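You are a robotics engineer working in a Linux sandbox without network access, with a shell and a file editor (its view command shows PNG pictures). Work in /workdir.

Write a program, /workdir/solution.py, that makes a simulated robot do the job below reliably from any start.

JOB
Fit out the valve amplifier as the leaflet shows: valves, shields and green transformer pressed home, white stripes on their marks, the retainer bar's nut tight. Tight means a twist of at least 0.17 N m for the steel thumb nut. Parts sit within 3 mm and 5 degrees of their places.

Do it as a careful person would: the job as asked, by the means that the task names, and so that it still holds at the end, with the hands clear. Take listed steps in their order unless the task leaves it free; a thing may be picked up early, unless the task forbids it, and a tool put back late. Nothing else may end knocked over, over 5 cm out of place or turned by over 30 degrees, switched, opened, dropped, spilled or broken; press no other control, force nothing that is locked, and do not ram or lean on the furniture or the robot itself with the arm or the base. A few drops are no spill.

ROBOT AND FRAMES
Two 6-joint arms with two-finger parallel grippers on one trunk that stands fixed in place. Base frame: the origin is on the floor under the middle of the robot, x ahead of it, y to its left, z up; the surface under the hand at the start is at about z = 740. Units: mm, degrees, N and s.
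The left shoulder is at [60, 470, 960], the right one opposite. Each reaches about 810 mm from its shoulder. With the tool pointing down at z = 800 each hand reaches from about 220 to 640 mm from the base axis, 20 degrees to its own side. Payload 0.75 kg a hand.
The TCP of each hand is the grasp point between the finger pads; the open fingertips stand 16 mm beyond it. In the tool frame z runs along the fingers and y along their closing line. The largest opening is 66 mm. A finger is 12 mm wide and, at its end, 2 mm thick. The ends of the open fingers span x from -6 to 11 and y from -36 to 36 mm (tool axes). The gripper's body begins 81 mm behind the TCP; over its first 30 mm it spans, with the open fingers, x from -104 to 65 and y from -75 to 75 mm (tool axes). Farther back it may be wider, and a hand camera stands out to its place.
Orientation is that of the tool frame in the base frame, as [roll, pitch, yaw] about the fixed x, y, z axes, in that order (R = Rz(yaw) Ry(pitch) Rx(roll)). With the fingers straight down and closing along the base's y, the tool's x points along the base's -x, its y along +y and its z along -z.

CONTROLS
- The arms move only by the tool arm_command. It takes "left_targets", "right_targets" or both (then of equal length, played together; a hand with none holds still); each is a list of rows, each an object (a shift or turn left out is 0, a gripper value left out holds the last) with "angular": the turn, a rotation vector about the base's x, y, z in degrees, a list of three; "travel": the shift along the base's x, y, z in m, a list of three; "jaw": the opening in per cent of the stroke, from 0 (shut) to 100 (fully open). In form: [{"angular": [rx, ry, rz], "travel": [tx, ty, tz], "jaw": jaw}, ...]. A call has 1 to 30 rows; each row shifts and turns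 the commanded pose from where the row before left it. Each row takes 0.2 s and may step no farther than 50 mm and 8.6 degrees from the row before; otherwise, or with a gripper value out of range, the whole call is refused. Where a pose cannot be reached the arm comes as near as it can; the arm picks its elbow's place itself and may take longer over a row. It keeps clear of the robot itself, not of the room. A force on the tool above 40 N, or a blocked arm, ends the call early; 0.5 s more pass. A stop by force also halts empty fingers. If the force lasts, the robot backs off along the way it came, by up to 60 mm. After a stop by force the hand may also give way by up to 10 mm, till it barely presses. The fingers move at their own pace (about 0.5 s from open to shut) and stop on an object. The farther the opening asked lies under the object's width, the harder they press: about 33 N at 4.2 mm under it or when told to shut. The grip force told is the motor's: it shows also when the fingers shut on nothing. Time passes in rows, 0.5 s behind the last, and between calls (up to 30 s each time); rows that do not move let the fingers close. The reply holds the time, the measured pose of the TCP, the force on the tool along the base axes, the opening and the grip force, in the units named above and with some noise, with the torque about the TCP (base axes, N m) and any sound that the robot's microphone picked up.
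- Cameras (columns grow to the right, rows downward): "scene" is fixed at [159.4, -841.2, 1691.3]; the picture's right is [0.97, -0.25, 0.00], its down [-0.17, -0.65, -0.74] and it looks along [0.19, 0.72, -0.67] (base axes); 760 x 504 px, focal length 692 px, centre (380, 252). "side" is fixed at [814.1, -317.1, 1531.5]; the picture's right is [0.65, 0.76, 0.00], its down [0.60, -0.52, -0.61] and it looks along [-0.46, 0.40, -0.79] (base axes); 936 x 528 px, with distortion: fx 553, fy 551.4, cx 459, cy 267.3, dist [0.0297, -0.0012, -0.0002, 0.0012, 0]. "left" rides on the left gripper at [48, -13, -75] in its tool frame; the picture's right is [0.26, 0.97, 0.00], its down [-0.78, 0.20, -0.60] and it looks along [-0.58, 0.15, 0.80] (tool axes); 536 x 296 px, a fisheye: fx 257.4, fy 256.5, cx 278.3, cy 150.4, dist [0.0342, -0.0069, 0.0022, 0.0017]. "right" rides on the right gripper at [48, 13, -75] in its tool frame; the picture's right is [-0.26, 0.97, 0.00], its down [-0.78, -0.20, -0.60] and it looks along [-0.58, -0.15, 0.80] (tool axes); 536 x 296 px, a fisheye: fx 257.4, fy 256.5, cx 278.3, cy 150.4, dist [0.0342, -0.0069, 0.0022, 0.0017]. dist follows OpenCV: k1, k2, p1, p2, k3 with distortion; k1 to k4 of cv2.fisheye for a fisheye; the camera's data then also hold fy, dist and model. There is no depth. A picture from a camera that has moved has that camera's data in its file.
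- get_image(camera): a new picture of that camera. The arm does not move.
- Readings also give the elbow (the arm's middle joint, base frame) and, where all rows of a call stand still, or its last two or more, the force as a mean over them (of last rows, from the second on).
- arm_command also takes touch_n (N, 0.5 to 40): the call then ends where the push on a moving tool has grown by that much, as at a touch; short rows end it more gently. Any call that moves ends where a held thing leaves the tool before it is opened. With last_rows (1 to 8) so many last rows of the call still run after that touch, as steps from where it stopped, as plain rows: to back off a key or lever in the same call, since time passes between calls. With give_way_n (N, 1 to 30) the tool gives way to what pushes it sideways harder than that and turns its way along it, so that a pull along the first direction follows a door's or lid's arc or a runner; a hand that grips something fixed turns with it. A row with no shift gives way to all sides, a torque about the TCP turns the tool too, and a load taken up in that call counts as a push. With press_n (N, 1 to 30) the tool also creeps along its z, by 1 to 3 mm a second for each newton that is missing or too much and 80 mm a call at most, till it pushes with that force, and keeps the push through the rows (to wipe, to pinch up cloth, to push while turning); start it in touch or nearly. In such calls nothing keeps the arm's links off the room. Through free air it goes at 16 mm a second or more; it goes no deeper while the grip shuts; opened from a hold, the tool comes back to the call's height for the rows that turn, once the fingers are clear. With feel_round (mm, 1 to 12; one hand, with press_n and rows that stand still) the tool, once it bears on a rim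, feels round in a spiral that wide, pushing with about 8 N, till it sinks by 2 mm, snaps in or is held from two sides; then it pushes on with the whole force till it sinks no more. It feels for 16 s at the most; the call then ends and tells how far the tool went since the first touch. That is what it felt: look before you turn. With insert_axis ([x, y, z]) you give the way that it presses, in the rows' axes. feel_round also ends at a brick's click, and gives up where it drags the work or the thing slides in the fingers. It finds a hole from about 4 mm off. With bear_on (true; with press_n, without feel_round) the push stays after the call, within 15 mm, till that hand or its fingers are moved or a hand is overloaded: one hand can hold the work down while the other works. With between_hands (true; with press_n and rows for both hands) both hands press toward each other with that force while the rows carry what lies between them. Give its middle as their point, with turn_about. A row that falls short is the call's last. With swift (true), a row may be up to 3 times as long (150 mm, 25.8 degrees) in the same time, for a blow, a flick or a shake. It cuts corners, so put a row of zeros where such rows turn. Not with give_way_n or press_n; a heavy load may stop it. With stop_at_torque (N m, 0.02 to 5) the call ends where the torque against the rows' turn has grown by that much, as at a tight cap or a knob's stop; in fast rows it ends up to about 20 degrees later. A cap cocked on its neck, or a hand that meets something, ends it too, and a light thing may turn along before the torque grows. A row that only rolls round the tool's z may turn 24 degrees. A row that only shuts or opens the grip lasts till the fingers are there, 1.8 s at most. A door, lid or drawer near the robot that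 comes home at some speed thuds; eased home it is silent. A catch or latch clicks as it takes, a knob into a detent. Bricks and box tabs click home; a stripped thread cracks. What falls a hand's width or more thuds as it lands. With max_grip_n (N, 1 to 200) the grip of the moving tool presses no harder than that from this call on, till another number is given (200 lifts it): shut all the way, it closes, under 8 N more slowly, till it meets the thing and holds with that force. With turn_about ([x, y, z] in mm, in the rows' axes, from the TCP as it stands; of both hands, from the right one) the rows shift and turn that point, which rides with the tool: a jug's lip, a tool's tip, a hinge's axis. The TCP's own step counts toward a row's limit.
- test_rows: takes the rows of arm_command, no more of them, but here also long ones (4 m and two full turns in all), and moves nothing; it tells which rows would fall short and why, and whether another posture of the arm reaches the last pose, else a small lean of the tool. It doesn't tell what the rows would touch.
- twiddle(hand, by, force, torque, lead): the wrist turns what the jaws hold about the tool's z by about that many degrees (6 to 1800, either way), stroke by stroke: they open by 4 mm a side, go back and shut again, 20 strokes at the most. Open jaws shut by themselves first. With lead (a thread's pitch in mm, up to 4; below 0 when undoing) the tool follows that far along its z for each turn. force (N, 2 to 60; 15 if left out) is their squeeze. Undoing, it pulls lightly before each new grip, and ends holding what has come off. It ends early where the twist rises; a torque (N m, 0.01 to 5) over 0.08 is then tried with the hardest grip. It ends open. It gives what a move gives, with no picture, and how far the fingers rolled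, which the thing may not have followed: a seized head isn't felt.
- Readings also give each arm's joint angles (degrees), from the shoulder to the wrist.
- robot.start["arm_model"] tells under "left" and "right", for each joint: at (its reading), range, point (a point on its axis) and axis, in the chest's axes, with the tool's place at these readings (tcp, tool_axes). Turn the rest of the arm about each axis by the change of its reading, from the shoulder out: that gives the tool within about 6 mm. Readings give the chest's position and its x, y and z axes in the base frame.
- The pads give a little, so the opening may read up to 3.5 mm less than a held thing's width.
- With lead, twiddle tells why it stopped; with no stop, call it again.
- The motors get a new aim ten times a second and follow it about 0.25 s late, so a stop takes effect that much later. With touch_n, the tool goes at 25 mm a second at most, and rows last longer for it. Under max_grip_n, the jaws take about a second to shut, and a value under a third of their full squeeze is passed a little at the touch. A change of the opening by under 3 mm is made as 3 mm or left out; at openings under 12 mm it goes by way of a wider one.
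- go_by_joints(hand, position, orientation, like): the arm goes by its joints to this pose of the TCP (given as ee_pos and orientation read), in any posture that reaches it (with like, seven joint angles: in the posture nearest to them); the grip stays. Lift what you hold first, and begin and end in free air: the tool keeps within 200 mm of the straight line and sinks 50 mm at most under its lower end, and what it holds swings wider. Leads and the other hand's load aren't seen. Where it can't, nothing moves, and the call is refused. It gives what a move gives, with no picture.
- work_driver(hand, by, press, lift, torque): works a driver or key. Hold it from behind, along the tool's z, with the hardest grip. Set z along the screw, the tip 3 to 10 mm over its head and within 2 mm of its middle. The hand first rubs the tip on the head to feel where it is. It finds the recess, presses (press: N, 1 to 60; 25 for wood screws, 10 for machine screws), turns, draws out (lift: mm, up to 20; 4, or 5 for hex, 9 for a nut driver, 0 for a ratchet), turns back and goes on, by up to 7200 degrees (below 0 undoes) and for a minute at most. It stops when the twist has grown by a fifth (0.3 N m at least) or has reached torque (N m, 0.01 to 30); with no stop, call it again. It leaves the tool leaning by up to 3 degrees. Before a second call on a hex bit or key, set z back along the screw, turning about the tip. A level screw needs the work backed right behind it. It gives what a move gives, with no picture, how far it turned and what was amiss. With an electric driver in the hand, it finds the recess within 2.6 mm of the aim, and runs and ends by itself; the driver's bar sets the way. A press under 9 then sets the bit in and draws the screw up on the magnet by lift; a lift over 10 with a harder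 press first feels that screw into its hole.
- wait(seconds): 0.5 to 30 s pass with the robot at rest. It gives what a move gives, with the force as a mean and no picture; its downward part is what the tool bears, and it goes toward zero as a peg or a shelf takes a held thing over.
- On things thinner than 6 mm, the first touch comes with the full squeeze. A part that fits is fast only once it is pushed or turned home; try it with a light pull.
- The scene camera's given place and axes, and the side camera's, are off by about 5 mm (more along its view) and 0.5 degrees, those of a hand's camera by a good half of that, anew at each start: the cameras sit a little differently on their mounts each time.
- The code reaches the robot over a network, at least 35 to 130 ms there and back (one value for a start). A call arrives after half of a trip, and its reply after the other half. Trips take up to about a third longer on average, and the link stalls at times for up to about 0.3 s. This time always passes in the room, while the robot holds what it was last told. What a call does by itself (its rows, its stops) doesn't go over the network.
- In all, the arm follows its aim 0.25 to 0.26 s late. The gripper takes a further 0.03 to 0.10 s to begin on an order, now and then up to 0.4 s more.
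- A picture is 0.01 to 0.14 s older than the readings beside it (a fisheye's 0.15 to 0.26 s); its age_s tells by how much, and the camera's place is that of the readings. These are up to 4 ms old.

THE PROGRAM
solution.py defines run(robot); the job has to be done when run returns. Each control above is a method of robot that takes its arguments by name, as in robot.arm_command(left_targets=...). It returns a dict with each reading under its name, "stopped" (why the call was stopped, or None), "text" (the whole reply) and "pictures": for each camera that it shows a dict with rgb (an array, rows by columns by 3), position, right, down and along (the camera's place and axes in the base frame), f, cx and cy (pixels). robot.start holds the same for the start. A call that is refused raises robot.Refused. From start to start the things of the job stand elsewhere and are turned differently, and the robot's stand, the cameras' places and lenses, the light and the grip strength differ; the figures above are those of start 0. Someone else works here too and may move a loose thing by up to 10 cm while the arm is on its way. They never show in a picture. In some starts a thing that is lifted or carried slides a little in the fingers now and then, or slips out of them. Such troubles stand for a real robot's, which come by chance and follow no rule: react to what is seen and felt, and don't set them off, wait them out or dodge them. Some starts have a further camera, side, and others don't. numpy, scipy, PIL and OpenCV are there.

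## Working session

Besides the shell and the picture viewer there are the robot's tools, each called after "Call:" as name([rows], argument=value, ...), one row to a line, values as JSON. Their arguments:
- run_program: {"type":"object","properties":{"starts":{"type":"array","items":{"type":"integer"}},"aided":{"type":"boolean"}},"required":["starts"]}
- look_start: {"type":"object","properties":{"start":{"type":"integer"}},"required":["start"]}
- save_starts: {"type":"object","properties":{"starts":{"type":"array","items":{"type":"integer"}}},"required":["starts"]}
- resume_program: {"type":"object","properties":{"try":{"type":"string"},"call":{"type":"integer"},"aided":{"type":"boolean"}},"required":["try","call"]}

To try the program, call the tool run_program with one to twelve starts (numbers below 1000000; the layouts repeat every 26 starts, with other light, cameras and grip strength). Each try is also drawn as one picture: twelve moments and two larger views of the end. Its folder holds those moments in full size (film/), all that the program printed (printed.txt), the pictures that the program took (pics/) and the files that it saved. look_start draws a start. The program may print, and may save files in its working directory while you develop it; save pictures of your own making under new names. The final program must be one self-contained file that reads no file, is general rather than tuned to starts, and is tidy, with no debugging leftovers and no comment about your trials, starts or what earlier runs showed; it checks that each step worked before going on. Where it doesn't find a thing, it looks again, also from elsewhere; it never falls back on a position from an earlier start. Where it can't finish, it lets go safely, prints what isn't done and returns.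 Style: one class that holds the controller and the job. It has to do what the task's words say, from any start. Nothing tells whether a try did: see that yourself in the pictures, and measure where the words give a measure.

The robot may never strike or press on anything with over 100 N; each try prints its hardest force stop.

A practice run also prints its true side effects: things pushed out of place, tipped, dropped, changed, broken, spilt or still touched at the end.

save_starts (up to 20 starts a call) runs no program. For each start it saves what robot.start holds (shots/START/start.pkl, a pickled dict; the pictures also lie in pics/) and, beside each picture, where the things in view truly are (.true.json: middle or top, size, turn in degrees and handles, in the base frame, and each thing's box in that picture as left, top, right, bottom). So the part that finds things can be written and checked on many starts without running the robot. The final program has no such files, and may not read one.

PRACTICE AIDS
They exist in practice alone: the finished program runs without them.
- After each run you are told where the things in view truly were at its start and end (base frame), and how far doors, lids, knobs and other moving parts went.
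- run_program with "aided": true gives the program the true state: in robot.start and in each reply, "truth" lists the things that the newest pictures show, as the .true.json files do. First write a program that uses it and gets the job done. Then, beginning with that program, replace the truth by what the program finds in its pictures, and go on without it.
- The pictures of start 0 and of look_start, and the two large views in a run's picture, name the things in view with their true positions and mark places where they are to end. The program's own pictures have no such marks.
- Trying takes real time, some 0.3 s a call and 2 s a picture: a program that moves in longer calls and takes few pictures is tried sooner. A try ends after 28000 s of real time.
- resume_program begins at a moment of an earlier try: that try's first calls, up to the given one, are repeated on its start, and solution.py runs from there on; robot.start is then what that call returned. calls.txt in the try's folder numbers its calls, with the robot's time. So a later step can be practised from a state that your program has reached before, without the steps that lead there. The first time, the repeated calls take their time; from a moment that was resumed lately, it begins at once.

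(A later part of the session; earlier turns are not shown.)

```bash
cd /workdir; wc -l src/*; cat src/00_head.py src/05_init.py src/10_arm.py
```

```text
   152 src/00_head.py
    10 src/05_init.py
   331 src/10_arm.py
   170 src/20_see.py
   207 src/30_amp.py
   256 src/35_parts.py
   121 src/40_survey.py
    90 src/50_plan.py
   209 src/60_grasp.py
   284 src/70_handle.py
   224 src/75_fit.py
    97 src/80_job.py
     2 src/99_run.py
  2153 total
"""Fits out the valve amplifier with two soft arms and their hand cameras.

Lengths are in mm, angles in degrees.  The arms are calibrated on the amplifier
itself, and all places are kept in that calibrated frame.
"""
import re
from types import SimpleNamespace as Record

import cv2
import numpy as np
from scipy import ndimage
from scipy.spatial.transform import Rotation

SIDES = ("left", "right")
UP = np.array([0.0, 0.0, 1.0])
TABLE = 740.0

# The arms: link lengths, joint ranges, friction band (half, degrees), stiffness (N m a degree),
# sag (degrees for each m of the hand's lever) and the middle of the pads in the tool frame.
UPPER_ARM, FOREARM, HAND, ELBOW_BEND = 305.94, 300.0, 200.0, 11.31
JOINT_LOW = np.array([-165.0, -95.0, 20.0, -160.0, 7.0, -163.0])
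JOINT_HIGH = np.array([165.0, 69.3, 168.0, 160.0, 118.0, 163.0])
FRICTION = np.array([0.14, 1.07, 0.41, 0.17, 0.18, 0.17])
STIFFNESS = np.array([2.5, 2.6, 6.0, 0.6, 0.8, 0.5])
RUN_UP = np.array([0.6, 0.0, 0.0, 1.2, 1.2, 0.0])
FELT, SHOULDER_ZERO = np.array([False, True, True, False, False, False]), 0.3
SAG = np.array([0.0, 2.06, 0.57, 3.0, 2.6, 0.0])
PAD = np.array([3.0, 0.0, 6.0])
STROKE = 66.0
# The front and the top of the beam that carries the arms.
BEAM_FRONT, BEAM_TOP = 184.0, 840.0

# Outline of a fingertip as its camera sees it, in tool axes, y from the pad.
FINGER_OUTLINE = np.array([[13.7, 14.45, -12.0], [7.7, 3.45, 16.0], [7.7, 0.0, 16.0], [-1.5, 0.0, 16.0], [-14.6, 3.6, -20.0]])
# Cross sections of a finger: z, x from and to, y from and to.
FINGER_SECTIONS = np.array([[16, -2, 10, 0, 2], [0, -8, 12, 1, 8], [-20, -17, 17, 3, 18], [-45, -27, 29, 5, 25], [-66, -20, 20, 6, 25]], float)
# The rest of the hand as boxes: x, y and z from and to.
HAND_BOXES = [(-20, 20, -76, 76, -95, -68), (-38, 20, -27, 27, -130, -95), (-112, -55, -30, 30, -130, -90), (-55, -38, -20, 20, -130, -105),
              (20, 62, -24, 24, -92, -70), (-30, 30, -30, 30, -215, -130)]

# The amplifier in its own frame: x along the rows of sockets, the marks point to -y.
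DECK, DECK_HALF, RIM = 790.0, np.array([111.7, 74.5]), 802.0
SOCKETS = {"green": [(80.0, -41.0)], "large": [(74.0, 41.0), (0.0, 41.0)], "small": [(26.0, -41.0), (-26.0, -41.0), (-78.0, -41.0)]}
RINGS = {"green": (9.8, 17.5), "large": (9.8, 17.5), "small": (6.3, 11.7)}
POST, POST_SHOULDER, POST_TOP = (37.0, 41.0), 884.0, 905.0
PITCH, NUT_RUN, TIGHT = 1.0, 6.0, 0.28
MAINS, MAINS_HALF, MAINS_TOP = (-77.0, 41.0), (31.0, 28.0), 850.0

# The parts: radius, height, where the pads may take them (along the heading, above the foot),
# how far along the fingers, and the height of the foot at home.
SHAPES = {
    "small": Record(radius=10.4, height=56.0, grips=[(0, 27), (0, 35), (0, 43)], depth=6.0, home=795.5),
    "large": Record(radius=16.5, height=95.0, grips=[(0, 44), (0, 59), (0, 74)], depth=6.0, home=791.5),
    "green": Record(radius=16.5, height=61.0, grips=[(0, 30), (0, 42), (0, 54)], depth=6.0, home=791.5),
    "shield": Record(radius=14.0, height=66.0, grips=[(0, 32), (0, 45), (0, 58)], depth=6.0, home=790.0),
    "bar": Record(radius=17.0, height=8.0, grips=[(-36, 5), (-45, 5), (36, 5)], depth=12.0, home=POST_SHOULDER),
    "nut": Record(radius=12.0, height=14.0, grips=[(0, 11.0)], depth=12.0, home=POST_SHOULDER + 8.0),
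}
NAMES = {"small": "small valve", "large": "large valve", "green": "green transformer", "shield": "shield", "bar": "retainer bar", "nut": "thumb nut"}
COUNTS = {"green": 1, "large": 2, "small": 3, "shield": 3, "bar": 1, "nut": 1}
STAGES = {"green": 0, "large": 0, "small": 0, "shield": 1, "bar": 2, "nut": 3}
BAR_HALF, BAY_HALF, SMALL_MIDDLE = 56.0, 215.0, 27.0
FIELD_LOW, FIELD_STEP, FIELD_SIZE = np.array([200.0, -640.0, TABLE]), 6.0, (100, 210, 28)
LEANS, TURN_STEP, OPENING = np.arange(-145.0, 146.0, 5.0), 7.5, 11.0
# Doubt about where a stripe is, in degrees: good enough to carry the part, to press it, and a mere guess.
SURE, FAIR, GUESS = 2.3, 6.0, 45.0
# The parts that are turned in their seats, and by how much at the least.
TURNED = {"green": SURE, "large": SURE, "nut": 90.0}


class Trouble(Exception):
    """A step did not work out; the message says which."""


def spin(axis, angle):
    """Rotation matrix about the x (0), y (1) or z (2) axis; angle may be an array."""
    angle = np.radians(angle)
    i, j = (axis + 1) % 3, (axis + 2) % 3
    matrix = np.zeros(np.shape(angle) + (3, 3))
    matrix[..., axis, axis] = 1.0
    matrix[..., i, i] = matrix[..., j, j] = np.cos(angle)
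    matrix[..., j, i] = np.sin(angle)
    matrix[..., i, j] = -np.sin(angle)
    return matrix


def twist(vector):
    return cv2.Rodrigues(np.radians(np.asarray(vector, float)))[0]


def untwist(matrix):
    return Rotation.from_matrix(matrix).as_rotvec(degrees=True)


def attitude(heading, lean):
    """Tool axes with the fingers level with each other, pointing `lean` away from straight down."""
    return spin(2, heading) @ spin(1, -np.asarray(lean, float)) @ np.diag([-1.0, 1.0, -1.0])


def wrap(angle):
    return (angle + 180.0) % 360.0 - 180.0


def unit(vectors):
    return vectors / (np.linalg.norm(vectors, axis=-1, keepdims=True) + 1e-12)


def bearing(vector):
    return np.degrees(np.arctan2(vector[..., 1], vector[..., 0]))


def compass(angle):
    angle = np.radians(angle)
    return np.stack([np.cos(angle), np.sin(angle), np.zeros_like(angle)], -1)


def rings(*circles, at=0.0):
    """Points on level circles, each given by its radius and height."""
    return np.vstack([radius * compass(np.arange(0.0, 360.0, 7.5)) + (at, 0.0, z) for radius, z in circles])


def slab(half_x, half_y, *heights):
    return np.array([(x, y, z) for x in (-half_x, half_x) for y in (-half_y, half_y) for z in heights])


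# How the things look, as convex pieces: points, the layer that is higher inside, edge points, slack in mm.
# Glass and mirrors have edges of either sign; a valve's cap comes first, as it hides what lies behind it.
LOOKS = {
    "small": [(rings((10.1, 44.0), (7.5, 50.0), (1.5, 52.8)), "edge", 32, 0.1), (rings((10.4, 7.0), (10.4, 44.0)), "edge", 40, 0.1),
              (rings((6.0, 15.0), (6.0, 39.0)), "edge", 28, 1.0), (rings((6.0, 15.0), (6.0, 39.0)), "-light", 16, 1.0),
              (rings((4.5, 51.4), (1.5, 52.8)), "-edge", 16, 3.0)],
    "large": [(rings(*((15.5 * np.cos(a), 79.0 + 15.5 * np.sin(a)) for a in np.linspace(0.0, 1.5, 9))), "edge", 32, 0.1),
              (rings((15.8, 33.0), (15.8, 79.0)), "edge", 32, 0.1), (rings((9.5, 31.0), (9.5, 79.0)), "-light", 16, 2.0),
              (rings((16.5, 11.0), (16.5, 31.0)), "-light", 24, 0.1), (rings((16.5, 11.0), (16.5, 31.0)), "edge", 24, 0.1)],
    "green": [(rings((16.5, 11.0), (16.5, 61.0)), "green", 48, 0.1)],
    "shield": [(rings((13.8, 0.0), (13.8, 64.5), (12.3, 66.0)), "any", 32, 0.2), (rings((12.3, 66.0)), "any", 16, 0.2), (rings((5.65, 66.0)), "-light", 24, 0.0)],
    "nut": [(rings((12.0, 4.0), (12.0, 14.0)), "any", 20, 0.3), (rings((11.7, 14.0)), "any", 16, 0.3), (rings((3.0, 14.0)), "-light", 16, 0.1)],
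    "bar": [(slab(BAR_HALF, 17.0, 0.0, 8.0), "warm", 48, 0.1), (rings((13.0, 8.0), at=-37.0), "any", 12, 0.1),
            (rings((13.0, 8.0), at=37.0), "any", 12, 0.1), (rings((3.3, 8.0)), "-light", 8, 0.1)],
    "rack": [(slab(105.0, 55.0, 0.0, 22.0), "warm", 64, 0.5)],
}
# The stripes on the keyed parts: radii, heights, degrees to clear ground beside them, and how squarely they must be seen.
STRIPES = {"large": [(16.7, np.linspace(14.0, 28.0, 6), 13, 0.4), (16.0, np.linspace(48.0, 72.0, 6), 11, 0.9)],
           "green": [(16.7, np.linspace(20.0, 56.0, 6), 13, 0.4), (np.linspace(9.0, 14.0, 6), 61.0, 22, 0.35)]}
# What gives a thing away: the height of a spot on its axis, a layer, its least value there, and the step of the search.
TELLTALES = {"small": (33.0, "-light", 0.17, 2.5), "large": (22.0, "-light", 0.25, 3.0), "green": (40.0, "green", 0.25, 4.0),
             "shield": (66.0, "-light", 0.3, 2.5), "nut": (14.0, "-light", 0.2, 1.5), "bar": (8.0, "warm", 0.4, 4.0), "rack": (22.0, "warm", 0.55, 8.0)}


class Fitter:
    """The controller and the job."""

    def __init__(self, robot):
        self.robot = robot
        self.arms = {side: self.make_arm(side) for side in SIDES}
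        self.body, self.outlines = self.body_cloud(), {}
        self.amp, self.sightings = None, []
        self.middle, self.front, self.back = 0.0, 240.0, 700.0
        self.parts, self.fixtures, self.field = [], [], np.full(FIELD_SIZE, 99.0, np.float32)
        self.lost, self.rounds, self.pops, self.failures = [], 0, [], {}
        self.take_readings(robot.start)

    # ---------------------------------------------------------------- kinematics

    def make_arm(self, side):
        sign = -1.0 if side == "left" else 1.0
        return Record(side=side, sign=sign, shoulder=np.array([60.0, -470.0 * sign, 960.0]), error=np.zeros(15), mount=None, tips=[],
                      joints=None, aim=None, slid=np.zeros(6), gap=STROKE, holds=None, view=None, amp=None, grey=np.full(3, 140.0, np.float32))

    @staticmethod
    def forward(arm, joints):
        """Tool place and axes, and a point and the axis of each joint."""
        axes, place, points, directions = np.eye(3), arm.shoulder, [], []
        links = ((0, 0, 0), (60.0, 0, 300.0), (0, 0, FOREARM), (0, 0, 0), (0, 0, 0), (0, 0, HAND))
        for angle, axis, link in zip(joints, (2, 1, 1, 2, 1, 2), links):
            sign = arm.sign if axis == 2 else 1.0
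            points.append(place)
            directions.append(sign * axes[:, axis])
            axes = axes @ spin(axis, sign * angle)
            place = place + axes @ link
        return place, axes, np.array(points), np.array(directions)

    @staticmethod
    def inverse(arm, place, axes, near=None):
        """Joint angles for one tool pose or many, with the wrist turned as `near` has it, and the stretch."""
        wrist = place - axes[..., 2] * HAND - arm.shoulder
        stretch = np.linalg.norm(wrist, axis=-1)
        span = np.minimum(stretch, UPPER_ARM + FOREARM - 0.01)
        lift = np.degrees(np.arccos((UPPER_ARM ** 2 + span ** 2 - FOREARM ** 2) / (2 * UPPER_ARM * span)))
        bend = np.degrees(np.arccos((span ** 2 - UPPER_ARM ** 2 - FOREARM ** 2) / (2 * UPPER_ARM * FOREARM)))
        shoulder = np.degrees(np.arccos(wrist[..., 2] / stretch)) - lift - ELBOW_BEND
        elbow = bend + ELBOW_BEND
        rest = np.swapaxes(spin(2, bearing(wrist)) @ spin(1, shoulder + elbow), -1, -2) @ axes
        roll = arm.sign * bearing(rest[..., 2])
        pitch = np.degrees(np.arccos(np.clip(rest[..., 2, 2], -1, 1)))
        turn = arm.sign * np.degrees(np.arctan2(rest[..., 2, 1], -rest[..., 2, 0]))
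        flip = np.abs(wrap(roll - (0.0 if near is None else near[3]))) > (135.0 if near is None else 90.0)
        joints = [arm.sign * bearing(wrist), shoulder, elbow, wrap(roll + 180 * flip), np.where(flip, -pitch, pitch), wrap(turn + 180 * flip)]
        return np.stack(joints, -1), stretch

    def levers(self, arm, joints):
        """How far the weight of the hand bears on the shoulder, elbow and wrist, in m beyond the usual."""
        place, _, points, directions = self.forward(arm, joints)
        lever = -np.cross(directions, place - points)[:, 2] / 1000.0
        return lever[[1, 2, 4]] - (0.55, 0.35, 0.08)

    def offsets(self, arm, joints):
        """What the joints truly stand at, less what they read."""
        offsets = arm.error[:6].copy()
        offsets[[1, 2, 4]] += arm.error[6:9] * self.levers(arm, joints)
        return offsets

    def tool_pose(self, arm, joints=None):
        joints = arm.joints if joints is None else joints
        return self.forward(arm, joints + self.offsets(arm, joints))[:2]

    def joints_for(self, arm, place, axes, near=None):
        joints = self.inverse(arm, place, axes, near)[0]
        return joints - self.offsets(arm, joints - arm.error[:6])

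    # ---------------------------------------------------------------- motion

    def take_readings(self, reply):
        for arm in self.arms.values():
            read = np.delete(np.array(reply[arm.side + "_joint angles"], float), 2)
            axes = Rotation.from_euler("xyz", reply[arm.side + "_orientation"], degrees=True).as_matrix()
            fine = self.inverse(arm, np.array(reply[arm.side + "_ee_pos"], float), axes, read)[0]
            arm.joints = fine if np.abs(fine - read).max() < 2.0 else read
            arm.gap = reply[arm.side + "_gripper_width"]
            arm.aim = arm.joints if arm.aim is None else arm.aim
        self.reply = reply

    def commanded(self, arm, aim):
        """The pose to ask for, so that the joints aim at these angles in spite of their sag."""
        place, axes, points, directions = self.forward(arm, aim)
        sag = -SAG * np.cross(directions, place - 80.0 * axes[:, 2] - points)[:, 2] / 1000.0
        sag[1] -= 1.78 * np.cross(directions[1], points[2] - points[1])[2] / 1000.0
        return self.forward(arm, aim - sag)[:2]

    def send(self, arm, aims, jaw=None, rest=0, **options):
        """Carries the motors' aim through these joint angles; tells why the arm stopped early, if so."""
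        rows, aim = [], arm.aim
        before = self.commanded(arm, aim)
        for aim in aims:
            after = self.commanded(arm, aim)
            shift, turn = after[0] - before[0], untwist(after[1] @ before[1].T)
            parts = int(max(np.linalg.norm(shift) / 49.0, np.linalg.norm(turn) / 8.5)) + 1
            rows += [{"travel": (shift / parts / 1000.0).tolist(), "angular": (turn / parts).tolist()} for _ in range(parts)]
            before, arm.slid = after, np.zeros(6)
        rows += [{"travel": [0.0, 0.0, 0.0]} for _ in range(rest)]
        if jaw is not None:
            rows[0]["jaw"] = float(np.clip(100.0 * jaw / STROKE, 0.0, 100.0))
        for first in range(0, len(rows), 30):
            self.take_readings(self.robot.arm_command(**{arm.side + "_targets": rows[first:first + 30]}, **options))
            self.listen(arm)
            short = max(map(float, re.findall(r"short by ([\d.]+) mm", self.reply["text"])), default=0.0)
            if self.reply["stopped"] or short > 4.0:
                arm.aim = arm.joints
                return self.reply["stopped"] or "out of reach"
        arm.aim = aim
        return None

    def listen(self, arm):
        """Keeps account by ear: a pop casts doubt on the fitted parts near the hand; a snap takes that back, or else tells that the held part is home."""
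        for sound in re.findall("snap|pop", " ".join(re.findall("heard.*", self.reply["text"]))):
            if sound == "pop":
                place, axes = self.tool_pose(arm)
                hand = place + np.vstack([self.finger_cloud(arm.gap), self.body, *([arm.holds.cloud] if arm.holds else [])]) @ axes.T
                fitted = [part for part in self.parts if (part.home or part.others is not None) and STAGES[part.kind] < 2 and not self.cover_of(part)]
                near = self.by_distance(hand, fitted, 14.0)
                self.pops.append([(part, part.home, part.others) for part in near[:1]])
                self.suspect(near)
            elif self.pops:
                for part, home, others in self.pops.pop():
                    part.home, part.others = home, others
            elif arm.holds and arm.holds.seat:
                arm.holds.home, arm.holds.others = arm.holds.seat, None

    def by_distance(self, points, parts, most):
        """The parts that come this close to some points, the nearest first."""
        gaps = [self.distance(points, [part.solid]).min() for part in parts]
        return [parts[index] for index in np.argsort(gaps) if gaps[index] < most]

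    @staticmethod
    def suspect(parts):
        """Has the first of these parts pressed again; the others follow if it turns out to be still in."""
        if parts:
            parts[0].home, parts[0].others = None, parts[1:]

    def cover_of(self, part):
        """The shield that is fast over a small valve, if any."""
        shields = (other for other in self.parts if other.kind == "shield" and (other.home or other.others is not None))
        return next((shield for shield in shields if part.kind == "small" and shield.seat == part.seat), None)

    def follow(self, arm, path, **options):
        """Moves through these joint angles in free air, leading each joint by its friction."""
        self.feel_trail(arm)
        start = last = arm.joints
        lead = np.where((arm.slid != 0) & ~FELT, arm.slid, np.clip(arm.aim - start, -FRICTION, FRICTION))
        arm.aim, aims = np.where(FELT | bool(arm.holds and arm.holds.seat), arm.aim, start + lead), []
        for joints in path:
            moves = np.abs(joints - last) > (0.02, 0.06, 0.06, 0.06, 0.06, 0.1)
            lead = np.where(moves, np.sign(joints - last) * FRICTION, lead)
            last = np.where(moves, joints, last)
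            aims.append(last + lead)
        stopped = self.send(arm, aims, **options)
        if stopped:
            raise Trouble(f"the {arm.side} arm was stopped: {stopped}")
        arm.slid = lead * ((np.abs(arm.joints - start) > 0.3) & (np.sign(arm.joints - start) == np.sign(lead)))

    def straight(self, arm, place, axes, step=20.0, start=None):
        """Joint angles along a straight line of the tool."""
        joints = arm.joints if start is None else start
        here, now = self.tool_pose(arm, joints)
        turn = untwist(axes @ now.T)
        count = int(max(np.linalg.norm(place - here) / step, np.linalg.norm(turn) / 6.0)) + 1
        path = []
        for share in np.arange(1, count + 1) / count:
            joints = self.joints_for(arm, here + share * (place - here), twist(share * turn) @ now, joints)
            path.append(joints)
        return path

    def swing(self, arm, goal, start=None):
        """Joint angles from here to a goal, all joints together, easing in and out."""
        start = arm.joints if start is None else start
        way = np.linalg.norm(self.forward(arm, goal)[0] - self.forward(arm, start)[0])
        count = int(max(way / 35.0, np.max(np.abs(goal - start) / (5, 5, 7, 10, 7, 9)))) + 2
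        shares = np.arange(1, count + 1) / count
        return [start + (goal - start) * share for share in shares - 0.06 * np.sin(2 * np.pi * shares)]

    def move(self, arm, place, axes, step=20.0, **options):
        self.follow(arm, self.straight(arm, place, axes, step), **options)

    def spot(self, arm, point=PAD):
        """Where a point of the tool frame is now."""
        place, axes = self.tool_pose(arm)
        return place + axes @ point

    def slopes(self, arm, spot):
        """How far a spot that rides with the hand goes for a degree of each joint."""
        _, _, points, directions = self.forward(arm, arm.joints + self.offsets(arm, arm.joints))
        return np.radians(np.cross(directions, spot - points).T)

    def fine_change(self, arm, spot, shift):
        """Joint changes that shift a spot a little, with the sticky elbow held still."""
        slopes = self.slopes(arm, spot) * (1, 1, 0, 1, 1, 0)
        return np.linalg.solve(slopes.T @ slopes + np.diag([0.05, 0.05, 1, 0.2, 0.05, 1]), slopes.T @ shift)

    def held_up(self, arm):
        self.relax(arm)
        return Trouble(f"the {arm.side} hand is held up by something")

    def settle(self, arm, point, goal, within=1.2, height=1.8):
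        """Brings a point of the tool frame to rest near a goal in free air."""
        before = np.inf
        for attempt in range(5):
            place, axes = self.tool_pose(arm)
            miss = goal - place - axes @ point
            if np.hypot(*miss[:2]) < within + 0.2 * attempt and abs(miss[2]) < height + 0.2 * attempt:
                return
            if np.linalg.norm(miss) > max(11.0, 0.7 * before):
                raise self.held_up(arm)
            before = np.linalg.norm(miss) if np.linalg.norm(miss) > 5.0 else np.inf
            if np.isfinite(before):
                self.move(arm, place + miss, axes, 8.0, rest=2)
            else:
                self.follow(arm, [arm.joints + self.fine_change(arm, goal, miss * (0.8, 0.8, abs(miss[2]) > 0.7 * height))], rest=1)

    def aim_over(self, arm, point, goal):
        """Brings a point to where the shoulder alone leads it down to a goal; as the joints stick, each try takes a run-up."""
        aim = np.where(RUN_UP > 0, arm.joints + FRICTION, arm.aim)
        for attempt in range(9):
            here = self.spot(arm, point)
            slopes = self.slopes(arm, here)
            level = np.eye(3) - np.outer(slopes[:, 1], UP) / slopes[2, 1]
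            miss, slopes = level @ (goal - here), level @ slopes * (RUN_UP > 0)
            if np.linalg.norm(miss) < 0.6 + 0.07 * attempt:
                return
            if attempt > 2 and np.linalg.norm(miss) > 5.5:
                raise self.held_up(arm)
            change = np.linalg.solve(slopes.T @ slopes + np.diag([0.5, 1, 1, 0.2, 0.1, 1]), slopes.T @ miss)
            aim = aim + change * (0.5 if attempt else 0.8)
            self.send(arm, [aim - RUN_UP * share for share in (1.0, 0.5, 0.0)], rest=1)

    def set_jaw(self, arm, gap, rest=3):
        self.send(arm, [], jaw=gap, rest=rest)

    # ---------------------------------------------------------------- touch

    def strain(self, arm, spot, force):
        """How far the joints give when the arm pushes down on a spot with this force."""
        return np.degrees(self.slopes(arm, spot)).T @ (-UP * force) / 1000.0 / STIFFNESS

    def bearing_on(self, arm, spot, joints, force):
        """The aim at which the arm, held at these angles, pushes down on a spot with this force."""
        return joints + self.strain(arm, spot, force) + FRICTION * (0, 1, 0, 0, 0, 0)

    def relax(self, arm, push=0.0):
        """Takes the strain off the arm, but for this share of the shoulder's friction, downward."""
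        self.feel_trail(arm)
        aim = arm.joints + push * FRICTION * np.eye(6)[1]
        if np.abs(aim - arm.aim).max() > 0.1:
            self.send(arm, [aim], rest=1)

    def lower(self, arm, point, goal, axes):
        """Lets a point of the hand down to just over a goal in stages; tells whether nothing held it up."""
        while self.spot(arm, point)[2] > goal[2] + 5.0:
            stage = np.append(goal[:2], max(self.spot(arm, point)[2] - 15.0, goal[2] + 2.5))
            self.move(arm, stage - axes @ point, axes, 6.0, rest=2)
            if self.spot(arm, point)[2] > stage[2] + 5.0 and self.touch_down(arm, point, stage + 3.0 * UP) > 2.0:
                self.relax(arm)
                return False
        return True

    def feel_trail(self, arm):
        """Blends what their torques tell of the shoulder's and the elbow's aim into what is believed of it."""
        place, axes, points, directions = self.forward(arm, arm.joints)
        force = np.array(self.reply.get(arm.side + "_mean force") or self.reply[arm.side + "_force"], float)
        torques = self.reply[arm.side + "_torque"] + np.cross(place - HAND * axes[:, 2] - points, force) / 1000.0
        news = arm.joints - np.sum(torques * directions, axis=1) / STIFFNESS - arm.aim
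        bend = news[2] - 0.7 * np.clip(news[2], -0.4, 0.4)
        lift = news[1] + SHOULDER_ZERO + 0.5 * bend
        arm.aim = arm.aim + (0.0, 0.45 * np.clip(lift, -0.5, 0.5) + lift - np.clip(lift, -0.9, 0.9) - 0.5 * bend, bend, 0.0, 0.0, 0.0)

    def touch_down(self, arm, point, goal, steer=True):
        """Lets a point of the hand sink toward a goal with a light push at most; gives the height that is left."""
        step, sinking = 5.0, 2.0
        for _ in range(12):
            here = self.spot(arm, point)
            if here[2] < goal[2] + 0.5:
                break
            self.feel_trail(arm)
            change = np.eye(6)[1] * (step - sinking * steer) / -self.slopes(arm, here)[2, 1]
            change += steer * self.fine_change(arm, here, np.append(np.clip(goal - here, -1.5, 1.5)[:2], -sinking))
            self.send(arm, [np.where(np.abs(change) > 0.02, arm.joints + change + np.sign(change) * FRICTION, arm.aim)], rest=2)
            sunk = here[2] - self.spot(arm, point)[2]
            if sunk < 0.8 and step > 5.0:
                break
            step, sinking = (5.0, min(0.7 * sunk, 4.0)) if sunk > 0.8 else (9.0, 0.5)
        return self.spot(arm, point)[2] - goal[2]

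    def seek(self, arm, point, goal, widest):
        """Slides a lightly pressed point round a goal in a widening spiral; tells whether it dropped."""
        here = self.spot(arm, point)
        base, bias = arm.joints + self.fine_change(arm, here, (goal - here) * (1, 1, 0) - 2.0 * UP), np.zeros(3)
        for first in range(1, int(10 * widest) - 8, 2):
            steps = np.arange(first, first + 2.0)
            spots = (0.8 + 0.1 * steps)[:, None] * compass(30.0 * steps)
            changes = [self.fine_change(arm, here, spot + bias) for spot in spots]
            self.send(arm, [self.bearing_on(arm, here, base + change + 0.8 * np.sign(change) * FRICTION * (1, 0, 0, 1, 1, 0), 2.0) for change in changes])
            if self.spot(arm, point)[2] < here[2] - 1.8:
                self.relax(arm, 1.0)
                return True
            bias = np.clip(bias + 0.25 * (goal + spots[-1] - self.spot(arm, point)) * (1, 1, 0), -3.0, 3.0)
        return False

    def hop(self, arm, point, goal):
        """Lets a point sink past a goal; from a rim it is lifted and set down on the likeliest spot not yet tried. Tells whether it got by."""
        cells, target, still = goal + self.grid(*[np.arange(-2.4, 2.5, 0.3)] * 2, 0.0), goal, 0
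        chance = np.exp(-0.7 * np.sum((cells - goal) ** 2, axis=-1))
        for _ in range(64):
            here = self.spot(arm, point)
            if here[2] < goal[2] - 4.5:
                return True
            if still == 2:
                chance *= 1.0 - 0.8 * np.exp(-2.0 * np.sum((cells - here)[..., :2] ** 2, axis=-1))
                target = cells.reshape(-1, 3)[ndimage.gaussian_filter(chance, 1.0).argmax()]
            self.feel_trail(arm)
            miss, rise = (target - here) * (1, 1, 0) * (still != 1), 2.0 if still == 2 else -4.0
            aim = arm.aim + self.fine_change(arm, here, 0.6 * miss / max(np.linalg.norm(miss), 1.0))
            aim[1] = arm.joints[1] + rise / self.slopes(arm, here)[2, 1] - np.sign(rise) * FRICTION[1]
            self.send(arm, [aim], rest=2)
            still = 0 if self.spot(arm, point)[2] < here[2] - 0.6 else (still + 1) % 3
        return False

    def land(self, arm, point, mouth, depth, widest=3.5):
        """Sets a point of the held part down at a mouth and feels for it; gives how far the point has sunk in."""
        self.aim_over(arm, point, mouth)
        self.touch_down(arm, point, mouth - 3.5 * UP, False)
        if self.spot(arm, point)[2] < mouth[2] - 3.0 or self.seek(arm, point, mouth, widest):
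            self.touch_down(arm, point, np.append(self.spot(arm, point)[:2], mouth[2] - depth))
        return mouth[2] - self.spot(arm, point)[2]

    def press(self, arm, home):
        """Pushes the held part straight down ever harder, till it is heard to be home, begins to lean, or no more is allowed."""
        base, part = arm.joints, arm.holds
        start = self.spot(arm, part.inside[0])
        for force in (6.0, 10.0, 13.0, 16.0, 19.0, 22.0, 25.0, 28.0):
            place = self.spot(arm, part.inside[0])
            if part.home or place[2] < home[2] - 7.0 or np.hypot(*(place - start)[:2]) > 2.6 or self.send(arm, [self.bearing_on(arm, home, base, force)], rest=2):
                break
        if not part.home:
            self.relax(arm, 0.8)
```

```bash
cd /workdir; cat src/75_fit.py src/80_job.py src/99_run.py
```

```text
    # ---------------------------------------------------------------- putting parts on the amplifier

    def sight_again(self, views):
        """Corrects the amplifier's pose as this hand sees it; once the bar is on, that tells best where the post is."""
        arm, views = views[0].arm, [self.past_load(view) for view in views]
        sighting = self.sight_amp(views, arm.amp, (3.0, 0.7), (7, 3, 2, 1.5))
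        if self.filled("bar", POST):
            foot, frame = self.home_pose("bar", POST, sighting.amp if len(views) == 1 else arm.amp)
            fit = self.fit(views, "bar", foot, frame, (5.0, 5.0, 3.0, 1.0, 1.0, 8.0) if len(views) == 1 else (2.0, 2.0, 1.0, 1.0, 1.0, 8.0), (7, 3, 2))
            if fit.share > 0.45:
                arm.amp = (fit.foot - sighting.amp[1] @ np.append(POST, POST_SHOULDER - DECK), sighting.amp[1])
                return
        if sighting.share > 0.45:
            arm.amp = sighting.amp
        elif len(views) == 1:
            self.lost.append(self.amp[0])
            raise Trouble("the amplifier is not where it was")

    def line_up(self, arm, spot, level):
        """Brings the held part's foot over a spot of the amplifier by sight."""
        part, arm.amp = arm.holds, self.amp
        frame, merit = self.best_turn(arm, *self.home_pose(part.kind, spot), False)
        if merit < min(part.merit, 0.0) - 3.0:
            raise Trouble(f"the {NAMES[part.kind]} is held wrongly for its place")
        frame = arm.amp[1].T @ frame

        def over(height):
            return self.hand_for(part, self.on_amp(*spot, level + height, arm.amp), arm.amp[1] @ frame)

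        points = self.on_amp(*spot, level) + rings({"bar": (45.0, -35.0), "nut": (30.0, -13.0), "shield": (26.0, RIM - level)}.get(part.kind, (20.0, 0.0)))[::4]
        self.travel(arm, self.vantage(arm, *over(14.0), points, self.solids(part)), rest=2)
        views = [self.inspect(arm)]
        self.sight_again(views)
        self.travel(arm, self.joints_for(arm, *over(14.0)), rest=2)
        self.sight_again(views + [self.inspect(arm)])
        self.move(arm, *over(6.0), 6.0, rest=2)
        self.settle(arm, part.inside[0], self.on_amp(*spot, level + 6.0, arm.amp), 4.0, 2.0)

    def turn_of(self, arm, part, frame):
        """How far the part in this hand is turned about the upright of these axes."""
        return bearing(frame.T @ self.held_pose(arm, part.inside)[1][:, 0])

    def free_turns(self, arm, part, foot, frame):
        """How far the hand can go round a seated part, either way from where it is."""
        turns = np.arange(-240.0, 241.0, 4.0)
        places, axes = self.hand_for(part, foot, frame @ spin(2, self.turn_of(arm, part, frame) + turns))
        merit = self.rate(arm, part.kind, foot, frame, places, axes, self.solids(part))
        free = merit > min(merit[50:71].max() - 2.5, 2.0, merit[60] - 0.3)
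        return -4.0 * np.argmin(np.append(free[59::-1], False)), 4.0 * np.argmin(np.append(free[61:], False))

    def swivel(self, arm, foot, frame, angle, **options):
        """Carries the hand round the axis of the seated part that it holds, bearing on it lightly."""
        part, strain = arm.holds, self.strain(arm, foot, 2.0)
        start, joints, path = self.turn_of(arm, part, frame), arm.joints, []
        count = int(abs(angle) / 6.0) + 1
        for share in np.arange(1, count + 1) / count:
            joints = self.joints_for(arm, *self.hand_for(part, foot, frame @ spin(2, start + share * angle)), joints)
            path.append(joints + strain)
        self.follow(arm, path, rest=2, **options)

    def regrip(self, arm, foot, frame, angle):
        """Lets a seated part go and takes it again this much farther round."""
        part = arm.holds
        self.put_at(part, foot, frame @ spin(2, self.turn_of(arm, part, frame)))
        self.release(arm)
        part.inside = (part.planned[0], part.planned[1] @ spin(2, bearing(part.planned[1].T @ part.inside[1][:, 0]) - angle))
        self.set_jaw(arm, self.opening_for(arm, part, *self.hand_for(part, foot, part.frame)), 1)
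        self.reach_for(arm, part)
        self.clasp(arm, part)

    def turn_by(self, arm, foot, frame, angle):
        """Turns a seated part, with new grips where the hand runs out of room."""
        part = arm.holds
        for _ in range(16):
            low, high = self.free_turns(arm, part, foot, frame)
            step = np.clip(angle, low - 2.0, high + 2.0)
            if abs(step) < min(abs(angle), 12.0):
                self.regrip(arm, foot, frame, np.clip(-angle - 12.0 * np.sign(angle), low, high))
                continue
            before = self.turn_of(arm, part, frame)
            self.swivel(arm, foot, frame, step)
            angle -= step + wrap(self.turn_of(arm, part, frame) - before - step)
            if abs(angle) < 0.7:
                return
        raise Trouble(f"there is no room to turn the {NAMES[part.kind]}")

    def stripe_to_mark(self, arm, foot, frame):
        """Turns a seated part till its stripe is at the mark, and reads it anew where the camera has it in view."""
        part = arm.holds
        for _ in range(4):
            self.read_stripe(part, [self.inspect(arm, False)])
            turn = self.turn_of(arm, part, frame)
            if abs(turn) < 1.2:
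                break
            self.turn_by(arm, foot, frame, -turn)
            if part.doubt > FAIR:
                break
        if part.doubt > FAIR:
            raise Trouble(f"the stripe of the {NAMES[part.kind]} has to be looked at again")

    def stripe_miss(self, part):
        """Looks at a fitted part from the side of its mark; gives how far the stripe is off it."""
        part.doubt, part.looked = 20.0, np.zeros(360)
        arm = self.view_stripe(part)
        miss = bearing(self.home_pose(part.kind, part.seat, arm.amp)[1].T @ part.frame[:, 0]) * (part.doubt < FAIR)
        self.put_at(part, *self.home_pose(part.kind, part.seat))
        part.doubt = 1.0
        return miss

    def true_up(self, part):
        """Checks the stripe of a fitted part; while it is off its mark, the part is twisted loose and pressed home anew."""
        for _ in range(3):
            miss = self.stripe_miss(part)
            if abs(miss) < 2.7:
                return
            move = self.grip_in_place(part)
            self.take(move)
            arm, foot = move.arm, self.spot(move.arm, part.inside[0])
            self.turn_by(arm, foot, self.home_pose(part.kind, part.seat, arm.amp)[1], -miss)
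            part.others = None
            self.touch_down(arm, part.inside[0], foot - 2.0 * UP, False)
            self.press_home(arm, foot)

    def plug_in(self, arm, spot):
        """Seats the held valve or transformer in its socket, turns it to its mark and presses it home."""
        part = arm.holds
        if not part.seat:
            self.line_up(arm, spot, RIM)
            sunk = self.land(arm, part.inside[0], self.on_amp(*spot, RIM, arm.amp), RIM - SHAPES[part.kind].home)
            if sunk < (1.5 if part.kind == "small" else 5.0):
                raise Trouble(f"the {NAMES[part.kind]} did not go into its socket")
            part.seat = spot
        foot = self.spot(arm, part.inside[0])
        if part.kind in STRIPES and part.others is None:
            self.stripe_to_mark(arm, foot, self.home_pose(part.kind, spot, arm.amp)[1])
        self.touch_down(arm, part.inside[0], foot - 2.0 * UP, part.kind not in STRIPES)
        self.press_home(arm, foot)
        if part.kind in STRIPES:
            self.true_up(part)

    def press_home(self, arm, foot):
        """Presses the seated part till it snaps in; one that was in before and only doubted need not snap."""
        part = arm.holds
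        self.press(arm, foot)
        if not part.home:
            if part.others is None:
                part.doubt = max(part.doubt, 2.0 * FAIR)
                raise Trouble(f"the {NAMES[part.kind]} did not snap in")
            self.suspect(part.others)
        self.leave_home(arm, part.seat)

    def leave_home(self, arm, spot):
        part = arm.holds
        part.seat, part.home, part.others = spot, spot, None
        self.put_at(part, *self.home_pose(part.kind, spot))
        self.release(arm)

    def cover(self, arm, spot):
        """Lowers the held shield over a small valve, which a touch from the side would loosen, and presses it onto the socket."""
        part, top = arm.holds, SHAPES["small"].home + SHAPES["small"].height
        if not part.seat:
            self.line_up(arm, spot, top - 2.5)
            point, axes, rim = part.inside[0], self.tool_pose(arm)[1], self.on_amp(*spot, RIM, arm.amp)
            self.aim_over(arm, point, self.on_amp(*spot, top - 10.0, arm.amp))
            if self.touch_down(arm, point, self.on_amp(*spot, top - 7.5, arm.amp), False) > 1.5 or not self.lower(arm, point, rim + 2.0 * UP, axes):
                raise Trouble("the shield does not slide down over its valve")
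            if not self.hop(arm, point, rim):
                raise Trouble("the shield does not go over its socket")
            part.seat = spot
            self.touch_down(arm, point, np.append(self.spot(arm, point)[:2], RIM - 10.0))
            if not self.filled("small", spot):
                raise Trouble("a small valve popped out under its shield")
        self.press_home(arm, self.spot(arm, part.inside[0]))

    def onto_post(self, arm, depth):
        """Lines the hole of the held part up with the post and lets it sink this far."""
        part = arm.holds
        self.line_up(arm, POST, POST_TOP)
        if self.land(arm, part.inside[0], self.on_amp(*POST, POST_TOP, arm.amp), depth) < 3.5:
            raise Trouble(f"the {NAMES[part.kind]} did not go onto the post")

    def lay_bar(self, arm, spot):
        """Lowers the bar over the post till it lies on the post's shoulder and the large valves."""
        self.onto_post(arm, 12.0)
        home, point = self.home_pose("bar", spot, arm.amp)[0], arm.holds.inside[0]
        if self.touch_down(arm, point, home - 2.0 * UP) > 4.5 and not self.seek(arm, point, home, 2.0):
            raise Trouble("the retainer bar does not come down on the valves")
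        self.leave_home(arm, spot)

    def stroke(self, arm, foot, frame, angle):
        """Turns the nut by a stroke; tells whether the twist stopped it."""
        try:
            self.swivel(arm, foot, frame, angle, stop_at_torque=TIGHT)
        except Trouble:
            if "torque" not in (self.reply["stopped"] or ""):
                raise
            return True
        return False

    def screw_on(self, arm, spot):
        """Sets the nut on the post and turns it down, stroke by stroke, till the twist stops it twice running."""
        part = arm.holds
        if not part.seat:
            self.onto_post(arm, 9.0)
            part.seat = spot
        foot, frame, stops = self.spot(arm, part.inside[0]), arm.amp[1], 0
        while part.turned < 2.0 * 360.0 * NUT_RUN / PITCH:
            low, high = self.free_turns(arm, part, foot, frame)
            if high - low < 12.0:
                raise Trouble("there is no room to turn the thumb nut")
            if low > -20.0:
                self.regrip(arm, foot, frame, min(high, 150.0 + low))
                low -= min(high, 150.0 + low)
                foot = foot + 0.6 * (self.spot(arm, part.inside[0]) - foot) * (1, 1, 0)
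            before = self.turn_of(arm, part, frame)
            stops = stops + 1 if self.stroke(arm, foot, frame, low) else 0
            turn = abs(wrap(self.turn_of(arm, part, frame) - before))
            if stops > 1 and turn < 15.0 and part.turned > 180.0 * NUT_RUN / PITCH:
                self.leave_home(arm, spot)
                return
            part.turned += max(turn, 10.0)
            foot = foot + 0.6 * (self.spot(arm, part.inside[0]) - foot) * (1, 1, 0) - UP * PITCH * turn / 360.0 * (part.turned < 360.0 * NUT_RUN / PITCH)
        raise Trouble("the thumb nut does not get tight")

    # ---------------------------------------------------------------- the job

    def take_stock(self, views):
        """Finds the bench, the fixtures and the parts in the views of a survey."""
        self.find_bench(views)
        self.find_fixtures(views)
        self.find_loose(views)
        self.back = max([self.back] + [part.foot[0] + SHAPES[part.kind].radius + 20.0 for part in self.parts])
        for bar in self.loose("bar"):
            self.fixtures.append(np.array([*bar.foot[:2], bearing(bar.frame[:, 0]), 20.0, 24.0, 0.0, TABLE + 20.0]))
        self.failures = dict.fromkeys(self.steps(), 0)

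    def steps(self):
        """The places to fill, in the leaflet's order; where that is free, the awkward ones first."""
        valves = self.in_order([(kind, spot) for kind, spots in SOCKETS.items() for spot in spots])
        return valves + self.in_order([("shield", spot) for spot in SOCKETS["small"]], valves) + [("bar", POST), ("nut", POST)]

    def filled(self, kind, spot):
        return any(part.kind == kind and part.home == spot for part in self.parts)

    def advance(self, kind, spot):
        """Carries one part: to its place, or out of harm's way."""
        if self.lost or not any(part.kind == kind and part.seat in (None, spot) for part in self.parts):
            self.look_again()
        arm = next((arm for arm in self.arms.values() if arm.holds), None)
        if arm is None:
            for part in self.parts:
                if part.kind == kind and kind in STRIPES and part.others is None and not part.home:
                    self.seek_stripe(part)
            move = self.next_move(kind, spot)
            if move.merit < -12.5:
                raise Trouble(f"neither hand can take the {NAMES[kind]} to its place")
            arm = move.arm
            move.part.tried.append((arm, move.axes))
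            self.take(move)
            if move.aside or not move.part.seat:
                self.lift(arm)
            if move.aside:
                return self.set_down(arm, *move.aside)
        elif arm.holds.kind != kind or arm.holds.misses % 2 == 0:
            return self.put_away(arm)
        arm.holds.misses += 1
        return {"shield": self.cover, "bar": self.lay_bar, "nut": self.screw_on}.get(kind, self.plug_in)(arm, spot)

    def recover(self):
        """Gets the hands into free air after a step has gone wrong; a part that is fast, or only needs a new grip, stays in its seat."""
        for arm in self.arms.values():
            part, height = arm.holds, self.tool_pose(arm)[0][2]
            if part and part.seat and (part.home or part.turned or part.others is not None or part.kind in SOCKETS and part.doubt > FAIR and part.misses % 3):
                self.put_at(part, *self.held_pose(arm))
                self.release(arm)
            elif part and height < 950.0:
                self.lift(arm)
            elif height < 950.0:
                self.rise(arm, min(height + 80.0, 960.0))

    def work(self):
        """Fills place after place; a step that goes wrong is tried again, or later where the order is free."""
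        troubled = False
        for _ in range(80):
            left = [step for step in self.failures if not self.filled(*step)]
            step = min(left, key=lambda step: (STAGES[step[0]], self.failures[step] // 3), default=None)
            if step is None or self.failures[step] >= 9:
                return
            try:
                if troubled:
                    self.recover()
                troubled = False
                self.advance(*step)
            except (Trouble, self.robot.Refused) as trouble:
                print(f"{NAMES[step[0]]}: {trouble}")
                self.failures[step], troubled = self.failures[step] + 1, True

    def withdraw(self):
        """Puts down what the hands still hold and takes them clear."""
        for attempt in range(3):
            try:
                self.recover()
                for arm in self.arms.values():
                    if arm.holds and attempt < 2:
                        self.put_away(arm)
                    self.retire(arm)
                return
            except (Trouble, self.robot.Refused) as trouble:
                print(trouble)

    def run(self):
        try:
            self.take_stock(self.survey())
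            self.work()
        except (Trouble, self.robot.Refused) as trouble:
            print(trouble)
        self.withdraw()
        left = {kind: count - sum(part.kind == kind and bool(part.home) for part in self.parts) for kind, count in COUNTS.items()}
        left = ", ".join(f"{count} {NAMES[kind]}" for kind, count in left.items() if count)
        print(f"Not fitted: {left}." if left else "The amplifier is fitted out.")
def run(robot):
    Fitter(robot).run()
```

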